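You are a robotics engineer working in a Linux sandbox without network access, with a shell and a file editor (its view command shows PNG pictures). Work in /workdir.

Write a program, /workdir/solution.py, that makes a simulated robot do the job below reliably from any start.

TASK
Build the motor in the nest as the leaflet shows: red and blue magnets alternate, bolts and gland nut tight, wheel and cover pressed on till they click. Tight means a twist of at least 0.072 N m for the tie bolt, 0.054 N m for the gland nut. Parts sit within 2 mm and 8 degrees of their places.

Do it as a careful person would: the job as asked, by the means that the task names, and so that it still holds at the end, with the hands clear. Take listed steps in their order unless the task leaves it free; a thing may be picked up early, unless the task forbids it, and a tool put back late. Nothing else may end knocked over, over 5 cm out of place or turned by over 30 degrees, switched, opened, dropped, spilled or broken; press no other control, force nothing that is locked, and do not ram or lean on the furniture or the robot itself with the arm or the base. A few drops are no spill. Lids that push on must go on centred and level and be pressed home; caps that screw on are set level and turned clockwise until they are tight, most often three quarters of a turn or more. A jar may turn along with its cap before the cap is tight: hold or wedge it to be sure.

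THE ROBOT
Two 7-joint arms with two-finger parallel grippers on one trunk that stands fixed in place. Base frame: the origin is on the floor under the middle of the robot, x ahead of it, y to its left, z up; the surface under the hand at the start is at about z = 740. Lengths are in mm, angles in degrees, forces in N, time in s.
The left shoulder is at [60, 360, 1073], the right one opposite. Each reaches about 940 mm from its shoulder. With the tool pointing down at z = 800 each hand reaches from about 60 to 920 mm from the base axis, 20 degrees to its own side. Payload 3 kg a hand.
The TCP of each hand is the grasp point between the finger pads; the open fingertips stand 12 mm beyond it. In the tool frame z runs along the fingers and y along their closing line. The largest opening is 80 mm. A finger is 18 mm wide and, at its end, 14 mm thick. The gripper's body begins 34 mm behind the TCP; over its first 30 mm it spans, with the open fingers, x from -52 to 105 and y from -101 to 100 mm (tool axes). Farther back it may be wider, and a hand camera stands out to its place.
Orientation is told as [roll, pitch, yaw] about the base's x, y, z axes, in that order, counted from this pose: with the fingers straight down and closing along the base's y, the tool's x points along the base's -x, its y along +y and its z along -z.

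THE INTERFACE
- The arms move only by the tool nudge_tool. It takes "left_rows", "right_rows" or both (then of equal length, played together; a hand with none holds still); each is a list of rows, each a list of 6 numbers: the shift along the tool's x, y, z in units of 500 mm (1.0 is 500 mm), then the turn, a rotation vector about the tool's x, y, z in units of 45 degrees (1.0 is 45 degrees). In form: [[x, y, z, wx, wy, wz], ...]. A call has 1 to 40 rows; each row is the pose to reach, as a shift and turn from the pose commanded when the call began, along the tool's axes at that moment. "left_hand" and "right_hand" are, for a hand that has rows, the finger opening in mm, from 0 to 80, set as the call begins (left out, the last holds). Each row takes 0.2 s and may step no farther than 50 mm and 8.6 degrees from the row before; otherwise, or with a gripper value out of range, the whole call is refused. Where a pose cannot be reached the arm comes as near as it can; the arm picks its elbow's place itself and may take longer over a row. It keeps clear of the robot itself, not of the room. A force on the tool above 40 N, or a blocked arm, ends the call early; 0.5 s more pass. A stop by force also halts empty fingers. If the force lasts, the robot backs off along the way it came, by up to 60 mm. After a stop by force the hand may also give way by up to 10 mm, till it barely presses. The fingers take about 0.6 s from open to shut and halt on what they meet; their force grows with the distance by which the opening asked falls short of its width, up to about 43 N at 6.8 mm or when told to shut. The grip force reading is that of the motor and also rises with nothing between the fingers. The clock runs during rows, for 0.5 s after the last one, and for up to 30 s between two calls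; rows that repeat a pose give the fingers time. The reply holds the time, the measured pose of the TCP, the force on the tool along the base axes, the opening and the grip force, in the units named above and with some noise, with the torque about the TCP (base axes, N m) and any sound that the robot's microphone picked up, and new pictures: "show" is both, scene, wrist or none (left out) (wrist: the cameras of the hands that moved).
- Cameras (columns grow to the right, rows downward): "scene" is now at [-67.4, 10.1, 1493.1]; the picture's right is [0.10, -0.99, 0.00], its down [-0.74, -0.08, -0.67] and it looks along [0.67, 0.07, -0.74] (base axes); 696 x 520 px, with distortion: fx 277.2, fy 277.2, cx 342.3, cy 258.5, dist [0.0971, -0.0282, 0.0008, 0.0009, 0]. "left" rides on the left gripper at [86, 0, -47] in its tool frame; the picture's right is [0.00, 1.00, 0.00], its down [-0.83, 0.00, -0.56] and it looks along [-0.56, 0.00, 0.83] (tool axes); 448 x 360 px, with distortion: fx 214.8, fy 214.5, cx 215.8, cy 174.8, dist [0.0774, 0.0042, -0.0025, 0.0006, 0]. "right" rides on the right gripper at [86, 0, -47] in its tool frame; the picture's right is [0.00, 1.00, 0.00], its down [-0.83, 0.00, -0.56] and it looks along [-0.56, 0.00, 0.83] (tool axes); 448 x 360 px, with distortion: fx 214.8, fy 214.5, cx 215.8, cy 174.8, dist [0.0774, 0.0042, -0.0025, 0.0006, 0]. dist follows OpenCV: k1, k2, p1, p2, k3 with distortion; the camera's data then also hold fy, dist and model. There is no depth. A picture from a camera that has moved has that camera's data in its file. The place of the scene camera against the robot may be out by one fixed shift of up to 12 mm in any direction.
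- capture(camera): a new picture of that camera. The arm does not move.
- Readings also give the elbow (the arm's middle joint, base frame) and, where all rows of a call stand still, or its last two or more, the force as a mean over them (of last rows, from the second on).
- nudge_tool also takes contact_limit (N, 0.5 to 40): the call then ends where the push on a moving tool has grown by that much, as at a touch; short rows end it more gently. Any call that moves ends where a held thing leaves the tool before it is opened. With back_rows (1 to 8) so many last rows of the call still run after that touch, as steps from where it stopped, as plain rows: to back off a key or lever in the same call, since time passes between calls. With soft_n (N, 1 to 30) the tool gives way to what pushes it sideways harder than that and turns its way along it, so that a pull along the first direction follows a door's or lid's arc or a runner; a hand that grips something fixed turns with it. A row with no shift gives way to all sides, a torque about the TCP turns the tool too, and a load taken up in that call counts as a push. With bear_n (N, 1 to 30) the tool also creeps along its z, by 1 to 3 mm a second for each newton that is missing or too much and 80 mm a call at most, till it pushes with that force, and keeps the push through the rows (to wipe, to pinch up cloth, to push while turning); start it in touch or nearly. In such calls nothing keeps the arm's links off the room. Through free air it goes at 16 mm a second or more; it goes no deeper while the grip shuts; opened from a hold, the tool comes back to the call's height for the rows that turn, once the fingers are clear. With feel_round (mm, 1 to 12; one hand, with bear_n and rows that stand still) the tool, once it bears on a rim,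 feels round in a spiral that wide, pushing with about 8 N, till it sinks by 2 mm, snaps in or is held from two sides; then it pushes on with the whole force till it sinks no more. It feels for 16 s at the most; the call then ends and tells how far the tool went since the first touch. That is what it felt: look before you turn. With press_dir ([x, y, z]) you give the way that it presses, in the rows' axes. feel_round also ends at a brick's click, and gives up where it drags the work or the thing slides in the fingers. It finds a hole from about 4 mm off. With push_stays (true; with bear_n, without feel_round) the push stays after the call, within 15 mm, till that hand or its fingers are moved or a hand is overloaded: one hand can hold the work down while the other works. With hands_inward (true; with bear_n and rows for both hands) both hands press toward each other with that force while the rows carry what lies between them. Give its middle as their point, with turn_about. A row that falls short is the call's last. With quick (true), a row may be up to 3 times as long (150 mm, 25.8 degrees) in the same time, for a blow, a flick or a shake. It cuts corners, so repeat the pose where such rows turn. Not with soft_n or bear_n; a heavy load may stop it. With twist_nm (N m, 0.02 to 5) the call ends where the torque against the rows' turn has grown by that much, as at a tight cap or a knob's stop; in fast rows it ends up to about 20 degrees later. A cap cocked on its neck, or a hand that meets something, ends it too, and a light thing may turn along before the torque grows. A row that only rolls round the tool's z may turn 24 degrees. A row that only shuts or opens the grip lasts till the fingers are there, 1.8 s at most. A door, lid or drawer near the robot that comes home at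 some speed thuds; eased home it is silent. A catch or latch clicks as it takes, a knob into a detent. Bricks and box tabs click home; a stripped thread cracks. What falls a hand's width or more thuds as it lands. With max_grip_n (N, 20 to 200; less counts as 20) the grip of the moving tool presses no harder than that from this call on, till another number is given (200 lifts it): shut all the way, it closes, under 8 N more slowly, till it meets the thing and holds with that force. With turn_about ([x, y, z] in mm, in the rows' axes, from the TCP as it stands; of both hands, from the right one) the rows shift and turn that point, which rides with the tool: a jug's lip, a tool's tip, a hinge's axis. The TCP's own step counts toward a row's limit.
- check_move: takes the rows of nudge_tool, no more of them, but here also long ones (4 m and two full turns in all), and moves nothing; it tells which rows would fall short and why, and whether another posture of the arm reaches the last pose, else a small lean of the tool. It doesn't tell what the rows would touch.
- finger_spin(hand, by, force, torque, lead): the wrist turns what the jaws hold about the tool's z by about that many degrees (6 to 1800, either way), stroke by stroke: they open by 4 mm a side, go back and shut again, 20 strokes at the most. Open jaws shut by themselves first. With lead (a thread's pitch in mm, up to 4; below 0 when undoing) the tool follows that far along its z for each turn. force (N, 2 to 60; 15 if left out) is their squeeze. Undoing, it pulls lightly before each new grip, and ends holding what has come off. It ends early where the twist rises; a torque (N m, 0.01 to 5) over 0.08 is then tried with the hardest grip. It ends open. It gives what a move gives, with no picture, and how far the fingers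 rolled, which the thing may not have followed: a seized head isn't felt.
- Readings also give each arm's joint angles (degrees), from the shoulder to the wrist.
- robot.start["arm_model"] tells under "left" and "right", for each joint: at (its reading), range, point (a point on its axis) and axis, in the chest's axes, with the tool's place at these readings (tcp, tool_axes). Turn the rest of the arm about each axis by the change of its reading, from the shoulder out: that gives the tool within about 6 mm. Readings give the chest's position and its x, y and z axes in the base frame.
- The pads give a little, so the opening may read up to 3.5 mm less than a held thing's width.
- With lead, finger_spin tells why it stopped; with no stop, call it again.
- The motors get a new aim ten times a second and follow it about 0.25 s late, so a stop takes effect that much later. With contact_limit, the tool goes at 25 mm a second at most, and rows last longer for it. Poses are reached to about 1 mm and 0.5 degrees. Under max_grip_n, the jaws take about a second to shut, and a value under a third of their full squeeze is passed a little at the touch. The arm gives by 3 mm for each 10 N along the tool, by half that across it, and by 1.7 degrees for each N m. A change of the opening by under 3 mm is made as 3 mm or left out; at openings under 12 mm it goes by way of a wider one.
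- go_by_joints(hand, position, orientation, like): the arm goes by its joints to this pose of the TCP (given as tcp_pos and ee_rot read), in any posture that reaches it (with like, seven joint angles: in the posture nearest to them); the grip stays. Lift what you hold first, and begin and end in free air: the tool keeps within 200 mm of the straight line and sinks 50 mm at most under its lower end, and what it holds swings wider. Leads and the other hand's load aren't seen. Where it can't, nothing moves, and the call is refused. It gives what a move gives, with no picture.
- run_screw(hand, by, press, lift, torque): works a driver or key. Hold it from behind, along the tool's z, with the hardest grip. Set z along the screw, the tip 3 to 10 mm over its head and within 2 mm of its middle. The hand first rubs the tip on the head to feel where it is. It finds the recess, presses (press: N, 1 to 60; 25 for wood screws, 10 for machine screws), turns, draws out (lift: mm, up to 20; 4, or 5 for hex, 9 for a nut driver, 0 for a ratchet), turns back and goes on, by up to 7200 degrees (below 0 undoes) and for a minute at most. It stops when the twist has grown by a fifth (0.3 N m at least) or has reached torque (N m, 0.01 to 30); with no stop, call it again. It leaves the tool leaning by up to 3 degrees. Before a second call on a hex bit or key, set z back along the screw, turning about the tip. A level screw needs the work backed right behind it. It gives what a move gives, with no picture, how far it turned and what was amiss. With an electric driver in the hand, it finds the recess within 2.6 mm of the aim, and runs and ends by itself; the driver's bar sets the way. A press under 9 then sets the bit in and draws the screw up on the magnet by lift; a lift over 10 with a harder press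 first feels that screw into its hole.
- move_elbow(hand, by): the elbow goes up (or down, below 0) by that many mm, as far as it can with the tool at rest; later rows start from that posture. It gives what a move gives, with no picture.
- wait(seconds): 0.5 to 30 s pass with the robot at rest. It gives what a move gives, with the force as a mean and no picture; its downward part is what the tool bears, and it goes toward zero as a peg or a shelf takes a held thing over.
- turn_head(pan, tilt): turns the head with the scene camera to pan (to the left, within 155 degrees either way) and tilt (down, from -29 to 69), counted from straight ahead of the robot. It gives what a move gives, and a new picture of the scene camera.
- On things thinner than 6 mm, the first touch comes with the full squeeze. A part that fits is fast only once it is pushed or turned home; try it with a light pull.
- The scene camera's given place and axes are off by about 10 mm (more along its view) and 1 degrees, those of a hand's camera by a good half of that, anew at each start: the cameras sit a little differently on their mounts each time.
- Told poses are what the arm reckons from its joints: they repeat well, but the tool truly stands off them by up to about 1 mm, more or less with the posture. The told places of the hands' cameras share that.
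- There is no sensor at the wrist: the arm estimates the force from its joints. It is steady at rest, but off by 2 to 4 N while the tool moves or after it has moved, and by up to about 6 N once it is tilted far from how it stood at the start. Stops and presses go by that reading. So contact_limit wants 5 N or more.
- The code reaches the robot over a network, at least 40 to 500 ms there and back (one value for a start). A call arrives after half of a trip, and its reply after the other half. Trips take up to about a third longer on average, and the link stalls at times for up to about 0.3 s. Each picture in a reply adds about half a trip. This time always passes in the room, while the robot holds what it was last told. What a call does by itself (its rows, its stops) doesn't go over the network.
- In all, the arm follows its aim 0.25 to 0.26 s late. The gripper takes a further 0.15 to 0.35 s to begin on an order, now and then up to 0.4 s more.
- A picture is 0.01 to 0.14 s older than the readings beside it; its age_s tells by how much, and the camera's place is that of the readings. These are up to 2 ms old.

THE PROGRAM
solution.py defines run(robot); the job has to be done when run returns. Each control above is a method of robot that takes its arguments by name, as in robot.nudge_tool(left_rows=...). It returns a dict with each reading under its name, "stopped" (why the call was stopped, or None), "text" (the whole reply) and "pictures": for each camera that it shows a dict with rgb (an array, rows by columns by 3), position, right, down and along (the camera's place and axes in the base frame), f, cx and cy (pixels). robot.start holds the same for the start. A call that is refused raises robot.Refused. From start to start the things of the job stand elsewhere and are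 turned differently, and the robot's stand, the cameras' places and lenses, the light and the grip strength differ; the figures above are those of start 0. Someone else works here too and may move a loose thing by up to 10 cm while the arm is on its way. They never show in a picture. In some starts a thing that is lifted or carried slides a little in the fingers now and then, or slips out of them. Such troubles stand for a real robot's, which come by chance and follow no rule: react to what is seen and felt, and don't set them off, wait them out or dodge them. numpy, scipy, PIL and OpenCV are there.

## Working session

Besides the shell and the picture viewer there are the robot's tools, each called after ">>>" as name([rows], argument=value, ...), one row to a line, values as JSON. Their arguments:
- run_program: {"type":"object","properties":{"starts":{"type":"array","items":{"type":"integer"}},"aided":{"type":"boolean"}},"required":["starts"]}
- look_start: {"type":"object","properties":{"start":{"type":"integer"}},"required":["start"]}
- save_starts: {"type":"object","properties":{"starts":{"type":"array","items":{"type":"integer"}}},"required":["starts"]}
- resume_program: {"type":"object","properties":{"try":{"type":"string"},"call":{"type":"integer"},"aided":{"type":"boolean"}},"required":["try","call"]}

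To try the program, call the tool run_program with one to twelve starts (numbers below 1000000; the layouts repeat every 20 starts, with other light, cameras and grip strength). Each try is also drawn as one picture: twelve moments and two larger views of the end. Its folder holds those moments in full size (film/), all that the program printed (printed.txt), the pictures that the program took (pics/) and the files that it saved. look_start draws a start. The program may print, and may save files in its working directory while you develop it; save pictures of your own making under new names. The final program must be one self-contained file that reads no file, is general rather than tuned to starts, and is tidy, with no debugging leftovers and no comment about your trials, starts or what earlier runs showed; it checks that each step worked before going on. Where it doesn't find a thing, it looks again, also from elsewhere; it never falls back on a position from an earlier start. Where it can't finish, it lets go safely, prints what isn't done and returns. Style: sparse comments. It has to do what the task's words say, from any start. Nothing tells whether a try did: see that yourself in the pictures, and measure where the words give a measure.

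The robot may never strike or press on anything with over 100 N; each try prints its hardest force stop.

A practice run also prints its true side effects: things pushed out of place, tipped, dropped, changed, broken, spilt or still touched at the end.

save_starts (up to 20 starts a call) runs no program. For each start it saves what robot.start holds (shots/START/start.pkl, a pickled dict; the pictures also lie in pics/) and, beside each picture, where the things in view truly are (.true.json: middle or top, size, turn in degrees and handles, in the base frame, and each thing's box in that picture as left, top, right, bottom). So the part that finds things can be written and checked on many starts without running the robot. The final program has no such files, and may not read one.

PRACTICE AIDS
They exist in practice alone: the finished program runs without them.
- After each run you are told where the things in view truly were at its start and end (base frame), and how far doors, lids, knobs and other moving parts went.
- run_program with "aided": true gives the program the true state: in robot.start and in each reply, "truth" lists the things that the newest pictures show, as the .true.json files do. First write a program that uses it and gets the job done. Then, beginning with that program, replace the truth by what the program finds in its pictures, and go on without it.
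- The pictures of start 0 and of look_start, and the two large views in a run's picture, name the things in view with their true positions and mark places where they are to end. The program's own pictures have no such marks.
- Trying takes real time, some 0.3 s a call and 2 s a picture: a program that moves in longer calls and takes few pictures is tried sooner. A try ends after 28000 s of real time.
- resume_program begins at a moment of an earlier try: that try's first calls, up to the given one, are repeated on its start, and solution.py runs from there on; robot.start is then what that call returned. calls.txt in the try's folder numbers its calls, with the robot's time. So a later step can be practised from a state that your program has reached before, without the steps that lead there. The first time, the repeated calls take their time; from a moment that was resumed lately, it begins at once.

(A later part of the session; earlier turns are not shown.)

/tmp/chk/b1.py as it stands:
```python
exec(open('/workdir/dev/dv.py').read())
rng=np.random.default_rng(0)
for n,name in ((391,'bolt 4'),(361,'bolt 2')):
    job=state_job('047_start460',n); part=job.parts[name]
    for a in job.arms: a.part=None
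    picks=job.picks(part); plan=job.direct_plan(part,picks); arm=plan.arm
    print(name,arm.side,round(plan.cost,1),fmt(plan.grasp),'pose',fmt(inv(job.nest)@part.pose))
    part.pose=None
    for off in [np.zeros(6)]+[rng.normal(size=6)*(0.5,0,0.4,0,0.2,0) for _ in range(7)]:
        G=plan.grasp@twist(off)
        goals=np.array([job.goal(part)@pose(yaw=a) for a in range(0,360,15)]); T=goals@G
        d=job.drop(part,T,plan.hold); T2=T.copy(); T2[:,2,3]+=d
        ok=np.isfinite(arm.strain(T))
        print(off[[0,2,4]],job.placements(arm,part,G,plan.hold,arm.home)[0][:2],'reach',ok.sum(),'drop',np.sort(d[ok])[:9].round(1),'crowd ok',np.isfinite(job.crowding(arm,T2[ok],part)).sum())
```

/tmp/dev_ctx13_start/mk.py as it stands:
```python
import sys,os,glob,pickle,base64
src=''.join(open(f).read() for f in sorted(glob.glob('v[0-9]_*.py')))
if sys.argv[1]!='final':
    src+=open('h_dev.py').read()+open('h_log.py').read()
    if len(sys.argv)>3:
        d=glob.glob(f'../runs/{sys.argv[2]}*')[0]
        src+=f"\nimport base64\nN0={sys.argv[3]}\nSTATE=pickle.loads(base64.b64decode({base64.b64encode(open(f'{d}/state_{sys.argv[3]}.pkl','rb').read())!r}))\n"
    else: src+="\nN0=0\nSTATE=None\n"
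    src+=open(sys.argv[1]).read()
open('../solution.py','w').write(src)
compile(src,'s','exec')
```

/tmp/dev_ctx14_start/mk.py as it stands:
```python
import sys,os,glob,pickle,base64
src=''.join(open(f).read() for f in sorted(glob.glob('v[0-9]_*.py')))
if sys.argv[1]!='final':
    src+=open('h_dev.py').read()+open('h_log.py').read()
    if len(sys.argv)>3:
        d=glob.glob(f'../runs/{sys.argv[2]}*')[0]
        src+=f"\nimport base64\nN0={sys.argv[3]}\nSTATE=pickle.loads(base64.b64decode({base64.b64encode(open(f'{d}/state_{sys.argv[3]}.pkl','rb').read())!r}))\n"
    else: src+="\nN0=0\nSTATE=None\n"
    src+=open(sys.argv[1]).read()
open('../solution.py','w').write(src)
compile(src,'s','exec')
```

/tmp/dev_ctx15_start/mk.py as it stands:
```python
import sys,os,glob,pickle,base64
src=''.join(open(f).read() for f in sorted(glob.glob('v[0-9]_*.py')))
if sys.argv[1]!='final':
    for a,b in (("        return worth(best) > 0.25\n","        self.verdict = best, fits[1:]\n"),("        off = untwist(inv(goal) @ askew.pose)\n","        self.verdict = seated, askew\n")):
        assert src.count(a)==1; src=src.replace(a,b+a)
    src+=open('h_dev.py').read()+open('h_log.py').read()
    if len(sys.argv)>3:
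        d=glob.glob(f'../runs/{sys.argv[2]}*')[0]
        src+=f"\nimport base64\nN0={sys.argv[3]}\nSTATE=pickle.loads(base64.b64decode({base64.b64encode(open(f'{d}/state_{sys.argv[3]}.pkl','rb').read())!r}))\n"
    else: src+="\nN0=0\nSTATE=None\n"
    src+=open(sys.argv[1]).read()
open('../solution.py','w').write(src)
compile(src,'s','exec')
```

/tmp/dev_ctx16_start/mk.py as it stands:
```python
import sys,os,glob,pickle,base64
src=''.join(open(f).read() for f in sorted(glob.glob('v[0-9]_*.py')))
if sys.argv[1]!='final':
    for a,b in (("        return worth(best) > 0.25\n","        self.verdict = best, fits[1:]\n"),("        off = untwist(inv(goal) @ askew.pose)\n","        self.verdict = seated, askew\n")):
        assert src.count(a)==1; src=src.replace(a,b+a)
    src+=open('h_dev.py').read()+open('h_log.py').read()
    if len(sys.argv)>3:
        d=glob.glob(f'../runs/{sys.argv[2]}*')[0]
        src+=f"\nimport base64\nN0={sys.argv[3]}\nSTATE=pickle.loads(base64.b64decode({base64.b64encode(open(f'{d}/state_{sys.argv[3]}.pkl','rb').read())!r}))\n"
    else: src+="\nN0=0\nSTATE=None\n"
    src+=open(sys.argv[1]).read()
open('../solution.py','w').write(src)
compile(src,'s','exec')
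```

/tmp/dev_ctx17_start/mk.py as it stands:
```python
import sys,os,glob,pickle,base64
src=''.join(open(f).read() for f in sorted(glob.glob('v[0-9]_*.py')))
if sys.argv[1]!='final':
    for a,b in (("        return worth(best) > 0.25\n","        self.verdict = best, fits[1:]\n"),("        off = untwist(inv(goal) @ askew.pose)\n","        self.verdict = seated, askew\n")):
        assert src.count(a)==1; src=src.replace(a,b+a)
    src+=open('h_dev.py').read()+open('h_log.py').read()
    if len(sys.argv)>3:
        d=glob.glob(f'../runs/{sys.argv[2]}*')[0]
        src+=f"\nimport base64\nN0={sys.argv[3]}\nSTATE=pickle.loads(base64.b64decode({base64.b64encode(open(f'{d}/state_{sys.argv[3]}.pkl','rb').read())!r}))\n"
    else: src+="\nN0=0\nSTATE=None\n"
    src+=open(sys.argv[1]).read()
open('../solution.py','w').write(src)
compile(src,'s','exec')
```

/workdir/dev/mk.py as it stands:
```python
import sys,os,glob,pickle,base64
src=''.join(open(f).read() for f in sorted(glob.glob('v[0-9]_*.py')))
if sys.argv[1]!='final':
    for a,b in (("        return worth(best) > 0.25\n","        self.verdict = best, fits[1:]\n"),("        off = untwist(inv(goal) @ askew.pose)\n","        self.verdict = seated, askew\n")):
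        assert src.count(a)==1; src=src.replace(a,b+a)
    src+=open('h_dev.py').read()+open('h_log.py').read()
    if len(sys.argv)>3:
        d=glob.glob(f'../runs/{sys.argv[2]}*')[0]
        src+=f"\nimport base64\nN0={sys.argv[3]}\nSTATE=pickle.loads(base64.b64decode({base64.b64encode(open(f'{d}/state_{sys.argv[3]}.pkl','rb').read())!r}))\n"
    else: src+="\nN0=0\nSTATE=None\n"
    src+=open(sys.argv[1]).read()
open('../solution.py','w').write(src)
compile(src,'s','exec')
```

```bash
cd /workdir; grep -n "loose" dev/v*.py; sed -n 95,135p dev/v2_parts.py; cat dev/v8_job.py
```

```text
dev/v2_parts.py:77:    loose. It is aimed at the part named onto. plug: the middle of its white connector, and its period without that.
dev/v2_parts.py:80:    def __init__(self, name, shape, seat, entry, loose, holds, period=0, flips=False, home=None, onto=None, plug=None,
dev/v2_parts.py:82:        self.name, self.shape, self.seat, self.entry, self.loose, self.holds = name, shape, seat, entry, loose, holds
dev/v2_parts.py:102:    def bearing(name, z, entry, loose, short, y, onto):
dev/v2_parts.py:103:        return Part(name, BEARING, pose(z=z), entry, loose, [top(25.6, 5.5, short)], 0, True, pose(80, y, 17), onto,
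dev/v5_sight.py:369:                loose = other.home is None and other.pose is not None and not (other.fitted or other.lost)
dev/v5_sight.py:370:                if loose and np.linalg.norm((other.middle - middle)[:2]) < 130 and not self.confirm(other, views, 7, keep=True):
dev/v6_plans.py:129:            cost[ok] += np.where(drop > part.loose, np.inf, 0.7 * drop) + self.crowding(arm, T[ok], part)
dev/v8_job.py:62:        limit = max(drop + 1.2, part.loose)
dev/v8_job.py:210:        there = self.in_place(nut, nut.loose)

    def top(*numbers):
        return Hold(*numbers, placing=True)

    def ends(length):
        return Hold(length, length / 2, 8, flat, ends=True)

    def bearing(name, z, entry, loose, short, y, onto):
        return Part(name, BEARING, pose(z=z), entry, loose, [top(25.6, 5.5, short)], 0, True, pose(80, y, 17), onto,
                    press=13 if onto else 0)

    parts = [
        Part("flange", FLANGE, pose(z=37), 6, 4.5, [top(60, 7, 7, square, 20)], 90),
        bearing("front bearing", 44, 7, 6.2, 9, 211, None),
        Part("rotor", ROTOR, pose(z=12), 40, 5,
             [top(9.6, 94), Hold(32.8, 56), Hold(9.6, 28), Hold(31.5, 60.7, 8, flat, ends=True, out=12)], 90),
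        *(Part(f"magnet {i + 1}", MAGNET, None, 30, 18,
               [top(12, 27, 0, wide), Hold(12, 1, 0, wide), Hold(4, 1, 0, flat), ends(29.6)],
               180, True, pose(-50, -116 - 36 * i, 4), "rotor") for i in range(4)),
        Part("balance ring", RING, pose(z=88.5), 38.5, 15, [top(32, 2, 5.5), top(16, 6, 9.8)], home=pose(80, 327, 17),
             onto="rotor", press=13),
        Part("stator", STATOR, pose(z=47.5), 80, 3, [top(59.4, 49, 2, eight), Hold(59.4, 8, 6, eight)], 360,
             plug=((-32, 0, 39), 45)),
        bearing("rear bearing", 97, 30, 12, 6, 269, "rotor"),
        Part("washer", WASHER, pose(z=105), 22, 10, [top(24, 1.2, 6)], 0, True, pose(80, 385, 17), "rotor", press=13),
        Part("shield", SHIELD, pose(z=97.5), 30, 3, [top(60, 9, 6, square, 20)], 90),
        *(Part(f"bolt {i + 1}", BOLT, pose(*c, 47), 63, 24,
               [Hold(4.4, 55.5, placing=True, girth=8.8), Hold(4.4, 34), Hold(4.4, 12), ends(69.6)],
               home=pose(105, -91 - 36 * i, 4), onto="shield") for i, c in enumerate(BOLT_HOLES)),
        Part("driver", DRIVER, pose(100, -306, 5), 65, 2, [top(42, 199, 0, square), Hold(42, 135, 0, square)], 360,
             home=pose(100, -306, 5)),
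        Part("hall board", BOARD, pose(z=114.5), 12.5, 5, [top(40.6, 1.2, 7.5)], 360, home=pose(-35, -310, 17), onto="shield",
             plug=((-16, 0, 5), 90)),
        Part("wheel", WHEEL, pose(z=119), 8, 4.5, [top(24, 6.5, 7.7)], flips=True, onto="rotor", press=0),
        Part("cover", COVER, pose(z=110), 20, 3.2, [top(53.2, 17, 2)], onto="shield", press=0),
        Part("gland nut", NUT, pose(z=137), 6, 4.6, [top(23.6, 10, 4)], onto="cover"),
    ]
    return {p.name: p for p in parts}


# ---------------------------------------------------------------- the job

def spiral(k, step):
    return step * np.sqrt(k) * np.array([np.cos(2.4 * k), np.sin(2.4 * k)])


class Job(Hands):
    def holding(self, part):
        return next((arm for arm in self.arms if arm.part is part), None)

    def holder(self, part):
        """The arm that holds the part from above, once it is fetched."""
        driver, arm = self.parts["driver"], self.holding(part)
        if arm and not (arm.hold.placing and lean(arm.grasp) < 45):
            self.set_aside(arm)
        if part is not driver and not self.holding(part):
            self.rake(part)
            self.put_back(driver)
        return self.holding(part) or self.fetch(part)

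    def rake(self, part):
        """Where the part lies in a tight spot, pushes it out over the mat with the driver's bit."""
        driver, known = self.parts["driver"], {}
        if part.lost or apply(part.pose, part.shape.points)[:, 2].min() > TABLE + 3 or self.trouble(part, part.pose) < 30:
            return
        if not self.holding(driver) and not any(self.stroke(part, p.arm, p.grasp, known) for p in self.picks(driver)[:1]):
            return
        arm, span = self.holder(driver), 7
        for _ in range(24):
            view = self.look(arm, self.viewpoint(arm, self.face(part), heading(arm.tool), 270, 7, part))
            self.check_grasp(arm, view)
            view.blockers.append((DRIVER, arm.load))
            part.lost = not self.confirm(part, [view], span, 0.4)
            stroke = None if part.lost else self.stroke(part, arm, arm.grasp, known)
            if stroke is None:
                return
            (T, way), span = stroke, 16
            self.travel(arm, shifted(T, z=part.shape.height + 6), rest=2)
            arm.move(shifted(T, z=-5), step=4, contact_limit=6, rest=2)
            if arm.tool[2, 3] < T[2, 3]:
                T = shifted(T, z=arm.tool[2, 3] - T[2, 3] + 0.8)
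                arm.move(shifted(T, *way * (STROKE + 3.5)), contact_limit=9, rest=1)
                part.pose = shifted(part.pose, *way * max(0, (arm.tool - T)[:3, 3] @ way - 5))
                arm.move(shifted(arm.target, *-2.5 * way))

    def lower(self, arm, T, entry):
        """Goes down to T, the part meeting the motor that far over it; returns how far above T the hand was stopped."""
        for _ in range(3):
            before = arm.force[2]
            stopped = arm.move(T, contact_limit=7, rest=2)
            height = arm.tool[2, 3] - T[2, 3]
            if not stopped or height < 1 or arm.force[2] - before > 3 or entry - 5 < height < entry + 1:
                break
        return height

    def sink(self, arm, T):
        """Takes the part down to T as far as the fingers allow. Where it catches on a rim, it is pushed a little harder,
        then felt in; if that fails too, it is lifted clear and the answer is false."""
        part, drop = arm.part, self.drop(arm.part, [T], arm.hold)[0]
        limit = max(drop + 1.2, part.loose)
        arm.move(shifted(T, z=part.entry + 2), step=12, rest=2)
        height = drop + self.lower(arm, shifted(T, z=drop), part.entry - drop)
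        for options in ({}, {"feel_round": 2.5}):
            if height > limit:
                arm.bear(8 if options else 11, 3, **options)
                caught, height = height, arm.tool[2, 3] - T[2, 3]
                if limit < height < caught - 3:
                    height = drop + self.lower(arm, shifted(arm.target, z=drop - height), -9)
        if -3 < height <= limit and apart(arm.tool, T) < 4.5:
            return True
        arm.move(shifted(arm.target, z=max(4, part.entry + 6 - height)), step=6)
        return False

    def insert(self, arm):
        """Brings the held part down into its place, as far as the fingers allow; returns that place."""
        part, misses = arm.part, 0
        for attempt in range(6):
            (cost, *_), (goal, *_) = self.placements(arm, part, arm.grasp, arm.hold, arm.tool)
            if not np.isfinite(cost):
                break
            before = arm.grasp
            view = self.look(arm, shifted(goal, z=part.entry + (38 if part.shape is MAGNET else 9)) @ arm.grasp)
            if not self.check_grasp(arm, view, attempt > 0) and part.shape is not DRIVER:
                break
            if np.abs(untwist(inv(before) @ arm.grasp)).max() > 3:
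                continue
            if part.shape is MAGNET and misses:
                rotor, turn = self.parts["rotor"], inv(self.goal(part)) @ goal
                self.follow(rotor, [view], [(MAGNET, arm.load)])
                goal = self.goal(part) @ turn
            if part.shape is BOLT:
                hole = settle([view], BOLT_HOLE, goal, (0.8, 0.8, 0.03, 0.03, 0.03, 0.03), [(BOLT, arm.load)], windows=(2.5, 2, 1.5))
                goal = hole.pose if hole.score > 0.5 else goal
            if self.sink(arm, shifted(goal, *spiral(misses, 1.0)) @ arm.grasp):
                return goal
            misses += 1
        if not (part.slender and self.hand_over(arm)):
            self.set_aside(arm)
        raise Trouble(f"the {part.name} did not go in")

    def press(self, arm, part, force):
        """Presses the part down with the fingertips."""
        poses = np.array([pose(*part.pose[:3, 3], yaw) @ DOWN for yaw in heading(arm.tool) + np.arange(0, 360, 30)])
        poses[:, 2, 3] += self.rise(spread(poses, fingers(part.press).skin(3)), 0, 0)
        T = poses[np.argmin(arm.strain(poses) + 0.02 * np.abs(arm.swing(poses) - arm.swing(arm.tool)))]
        arm.move(shifted(arm.target, z=max(0, T[2, 3] + 10 - arm.target[2, 3])), step=8, rest=2)
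        arm.move(shifted(T, z=10), gap=part.press, rest=4)
        if arm.gap > part.press + 4:
            arm.grip(arm.gap + 10)
            raise Trouble(f"the fingers did not shut over the {part.name}")
        arm.move(shifted(T, z=-1), step=2, contact_limit=6, rest=2)
        arm.bear(force, 6)
        height = arm.tool[2, 3] - T[2, 3]
        arm.move(shifted(arm.target, z=8), step=4)
        return height

    def inspect(self, arm, part):
        """Looks at the part from two sides and tells whether it sits in its place."""
        point = self.face(part) + UP * 6
        first = self.viewpoint(arm, point, heading(arm.tool), 110, 30, *self.parts.values())
        views = [self.look(arm, first, 80),
                 self.look(arm, self.viewpoint(arm, point, self.sideways(arm, first), 110, 30, *self.parts.values()))]
        if part.onto:
            self.follow(self.parts[part.onto], views, self.around(point, self.parts[part.onto]))
        if part.shape is MAGNET:
            part.pose, part.lost = self.goal(part), not self.in_slot(part, views)
            return not part.lost
        others = self.around(point, part)
        if part.shape is ROTOR:
            self.follow(part, views, others, 45)
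        goal = part.pose
        seated = settle(views, part.shape, goal, (0.7, 0.7, 0.7, 1, 1, 3), others)
        tilts = [goal] + [about(part.middle, 9 * np.r_[way, 0]) @ goal for way in Disc(1).p[::3]]
        T = scan(views, part.shape, [shifted(T, z=z) for T in tilts for z in (4, 12)], lattice(3, 1.5, range(-3, 5)), others)[0][1]
        askew = settle(views, part.shape, T, (1.5, 1.5, 2, 5, 5, 3), others)
        off = untwist(inv(goal) @ askew.pose)
        sunk = apply(inv(goal) @ askew.pose, part.shape.points)[:, 2].min() < -0.8
        tilted = np.linalg.norm(off[3:5]) > 6 and not (part.slender or sunk or part.press)
        if askew.score > max(0.5, seated.score + 0.08) and askew.count > max(30, 0.8 * seated.count) and (off[2] > 2.5 or tilted):
            part.pose = askew.pose
            return False
        part.lost = seated.score < 0.42 or self.uncovered(part, views)
        if part.period:
            part.pose = shifted(seated.pose, z=goal[2, 3] - seated.pose[2, 3])
        if part.plug and not part.lost:
            self.orient(part, views)
        return not part.lost and abs(wrap(yaw_of(inv(goal) @ part.pose))) < 6.5

    def choose_slot(self, magnet):
        """Gives the magnet the next free slot of its colour: blue on the nest's x axis, red on its y axis."""
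        views = self.look_round(self.face(magnet), 115, 1, magnet)
        magnet.lost = not self.confirm(magnet, views, 7)
        points = apply(magnet.pose, [(x, 0, z) for x in (-3, 0, 3) for z in range(3, 29, 2)])
        red = self.redness(views, points[unhidden(points, views[0].camera[:3, 3], self.around(points[0], magnet))])
        if magnet.lost or abs(red) < 0.25:
            raise Trouble(f"the {magnet.name} does not show its colour")
        taken = [p.seat[:2, 3] for p in self.parts.values() if p.fitted and p.shape is MAGNET]
        free = [s for s in range(int(red > 0), 4, 2) if not any(np.allclose(SLOTS[s], place) for place in taken)]
        if not free:
            raise Trouble(f"there is no slot left for the {magnet.name}")
        magnet.seat, magnet.colour = pose(*SLOTS[free[0]], 59, 90 * (free[0] + 1)), np.sign(red)

    def in_place(self, part, high=2.0):
        """Whether the part has already come to its place, or no more than so high over it."""
        if part.lost:
            self.find(part)
        if part.pose is None or part.seat is None:
            return False
        offs = [inv(self.goal(part)) @ P for P in self.guises(part)]
        return any(apart(off, np.eye(4)) < 2.5 and off[2, 3] < high and tilt_of(off) < 6
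                   and (not part.period or abs(wrap(yaw_of(off), part.period)) < 6.5) for off in offs)

    def bring(self, part):
        """Gets the part to its place, unless it is there, and returns the arm that is at work there."""
        if not self.in_place(part):
            if part.shape is MAGNET and part.pose is not None:
                self.choose_slot(part)
            arm = self.holder(part)
            clicks, goal = arm.clicks, self.insert(arm)
            if part.shape in (WHEEL, COVER) and arm.clicks == clicks:
                arm.bear(28, 8)
            part.fast = arm.clicks > clicks
            self.let_go(arm, goal)
            return arm
        arm = min(self.arms, key=lambda a: np.linalg.norm(a.shoulder - part.middle))
        self.send_home(self.other(arm))
        self.travel(arm, pose(*self.face(part) + UP * 70, arm.bearing(part.pose)) @ DOWN)
        part.pose = self.goal(part)
        return arm

    def fit(self, part):
        arm = self.bring(part)
        proud = self.press(arm, part, 10) if part.press is not None else 0
        if not self.inspect(arm, part) or proud > 2.5:
            part.pose = shifted(self.goal(part), z=proud) if proud > 2.5 else part.pose
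            raise Trouble(f"the {part.name} does not sit in its place")

    def click_on(self, part):
        arm = self.bring(part)
        clicks = arm.clicks
        proud = 0 if part.fast else self.press(arm, part, 35)
        part.fast |= arm.clicks > clicks
        if not self.inspect(arm, part) or not part.fast:
            part.pose = shifted(self.goal(part), z=max(2.5, proud)) if not (part.fast or part.lost) else part.pose
            raise Trouble(f"the {part.name} has not clicked home")

    def screw_on(self, nut):
        there = self.in_place(nut, nut.loose)
        arm = self.holder(nut)
        nut.pose, arm.part = self.goal(nut) if there else self.insert(arm), None
        for _ in range(4):
            nut.fast = "torque" in (arm.call("finger_spin", by=1200, force=15, torque=0.08, lead=1.25)["stopped"] or "")
            if nut.fast:
                break
        if not self.inspect(arm, nut) or not nut.fast:
            raise Trouble("the gland nut is not tight")

    def square_up(self, rotor):
        """Turns the rotor so that its slots are square to the nest."""
        for _ in range(2):
            if abs(wrap(yaw_of(inv(self.goal(rotor)) @ rotor.pose), 90)) > 3:
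                arm = self.fetch(rotor)
                turn = wrap(yaw_of(inv(self.goal(rotor)) @ arm.load), 90)
                arm.move(about(arm.load[:3, 3], -turn * UP) @ arm.target, rest=2)
                self.let_go(arm)
                self.inspect(arm, rotor)

    def tighten(self, bolt):
        arm, head = self.holder(self.parts["driver"]), apply(bolt.pose, (0, 0, 70))
        for attempt in range(5):
            tip = head + np.r_[spiral(attempt, 2.0), 6]
            self.check_grasp(arm, self.look(arm, shifted(self.driving(arm, arm.grasp, tip), z=12)), attempt > 0)
            arm.move(self.driving(arm, arm.grasp, tip), step=8, rest=2)
            clicks = arm.clicks
            arm.call("run_screw", by=3600, press=10, lift=4)
            if arm.clicks > clicks and arm.load[2, 3] < head[2] - 4.4:
                bolt.pose = shifted(bolt.pose, z=-3)
                return
        raise Trouble(f"the {bolt.name} is not tight")

    def put_back(self, tool):
        if tool.lost:
            self.find(tool)
        if not self.holding(tool) and np.linalg.norm((tool.pose - self.goal(tool))[:3, 3]) < 8:
            return
        arm = self.holder(tool)
        self.let_go(arm, self.insert(arm))
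        views = [self.look(arm, self.viewpoint(arm, self.face(tool), heading(arm.tool), 90, 40, tool), 80)]
        if not self.confirm(tool, views, 4):
            tool.lost = True
            raise Trouble(f"the {tool.name} is not back in its stand")

    def put_away(self, driver):
        """Rakes out the parts that are still to come while the driver is in the hand, and puts it back."""
        for part in self.parts.values():
            if self.holding(driver) and part.home is None and not part.fitted:
                self.rake(part)
        self.put_back(driver)

    def steps(self):
        """The leaflet's steps: what to do, with which part, and the words for it."""
        parts = list(self.parts.values())
        fits, bolts, (driver, board, wheel, cover, nut) = [(self.fit, p, "fitted") for p in parts[:-5]], parts[-9:-5], parts[-5:]
        square = self.square_up, self.parts["rotor"], "set square"
        return [*fits[:3], square, *fits[3:7], square, *fits[7:],
                *((self.tighten, bolt, "tightened") for bolt in bolts), (self.put_away, driver, "put back"),
                (self.fit, board, "fitted"), (self.click_on, wheel, "pressed on"), (self.click_on, cover, "pressed on"),
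                (self.screw_on, nut, "screwed on")]

    def persist(self, step, *arguments, tries=8):
        for _ in range(tries):
            try:
                step(*arguments)
                return True
            except (Trouble, self.robot.Refused) as trouble:
                print(trouble)
        return False

    def withdraw(self):
        for arm in self.arms:
            if arm.part is self.parts["driver"]:
                self.persist(self.put_back, arm.part, tries=1)
            if arm.part and not self.persist(self.set_aside, arm, tries=3):
                arm.move(shifted(arm.target, z=TABLE - arm.target[2, 3]), contact_limit=7)
                self.let_go(arm)
            self.send_home(arm)


def run(robot):
    job = Job(robot)
    steps = job.steps()
    if job.persist(job.survey, tries=2):
        while steps and job.persist(*steps[0][:2]):
            steps.pop(0)[1].fitted = True
    if job.nest is not None:
        job.persist(job.withdraw, tries=3)
    print("not done: " + ", ".join(f"{part.name} {done}" for _, part, done in steps) if steps else "the motor is built")
```

```bash
cd /workdir/dev; sed -i 's/BOLT, pose(\*c, 47), 63, 24,/BOLT, pose(*c, 47), 63, 26,/' v2_parts.py; grep -n "63, 26" v2_parts.py; timeout 500 python3 /tmp/chk/b1.py 2>&1 | tail -30
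```

```text
121:        *(Part(f"bolt {i + 1}", BOLT, pose(*c, 47), 63, 26,
bolt 4 left 6.8 (0.0,0.0,55.5 y-90.0 t180.0) pose (105.0,-199.0,4.0 y0.0 t0.0)
[0. 0. 0.] [16.95 19.18] reach 20 drop [20.4 24.1 24.1 24.1 24.1 24.1 24.1 24.1 24.2] crowd ok 20
[ 0.06  0.26 -0.11] [17.14 19.37] reach 20 drop [20.6 24.3 24.3 24.3 24.4 24.4 24.4 24.4 24.4] crowd ok 20
[ 0.65 -0.28 -0.12] [19.01 19.08] reach 20 drop [23.8 23.8 23.8 23.8 23.9 23.9 23.9 23.9 24.4] crowd ok 20
[-1.16 -0.5  -0.11] [16.24 16.62] reach 20 drop [19.9 19.9 19.9 23.6 23.6 23.6 23.6 23.7 23.7] crowd ok 20
[ 0.21 -0.05 -0.13] [16.93 19.17] reach 20 drop [20.3 24.  24.  24.  24.1 24.1 24.1 24.1 24.1] crowd ok 20
[ 0.45 -0.3  -0.09] [18.99 19.06] reach 20 drop [23.8 23.8 23.8 23.8 23.8 23.8 23.8 23.9 23.9] crowd ok 20
[-0.5  -0.06  0.04] [16.91 19.13] reach 20 drop [20.3 24.  24.  24.  24.  24.1 24.1 24.1 24.1] crowd ok 20
[-0.33  0.31 -0.25] [17.2  19.42] reach 20 drop [20.7 24.4 24.4 24.4 24.4 24.4 24.5 24.5 24.5] crowd ok 20
bolt 2 left 2.7 (0.0,0.0,55.5 y-30.0 t180.0) pose (105.0,-127.0,4.0 y0.0 t0.0)
[0. 0. 0.] [16.55 18.85] reach 20 drop [20.1 23.9 23.9 23.9 23.9 23.9 23.9 23.9 24. ] crowd ok 20
[0.67 0.11 0.29] [16.66 18.95] reach 20 drop [20.2 24.  24.  24.1 24.1 24.1 24.1 24.1 24.1] crowd ok 20
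[ 0.9   0.14 -0.  ] [16.28 16.65] reach 20 drop [20.2 20.2 20.2 24.1 24.1 24.1 24.1 24.1 24.1] crowd ok 20
[-0.64  0.17 -0.24] [18.95 18.98] reach 20 drop [24.1 24.1 24.1 24.1 24.1 24.1 24.2 24.2 24.8] crowd ok 20
[-0.22  0.7   0.07] [17.05 19.34] reach 20 drop [20.8 24.6 24.6 24.6 24.6 24.6 24.6 24.6 24.7] crowd ok 20
[0.79 0.25 0.01] [16.73 19.02] reach 20 drop [20.3 24.2 24.2 24.2 24.2 24.2 24.2 24.2 24.2] crowd ok 20
[ 0.5   0.73 -0.13] [17.05 19.34] reach 20 drop [20.8 24.6 24.6 24.6 24.6 24.7 24.7 24.7 24.7] crowd ok 20
[ 0.02  0.08 -0.08] [16.6  18.89] reach 20 drop [20.1 24.  24.  24.  24.  24.  24.  24.  24. ] crowd ok 20
```

```bash
cd /workdir/dev; python3 mk.py final; cd ..; diff solution.py /tmp/solution_052.py; cp solution.py /tmp/solution_053.py
```

```text
594c594
<         *(Part(f"bolt {i + 1}", BOLT, pose(*c, 47), 63, 26,
---
>         *(Part(f"bolt {i + 1}", BOLT, pose(*c, 47), 63, 24,
```

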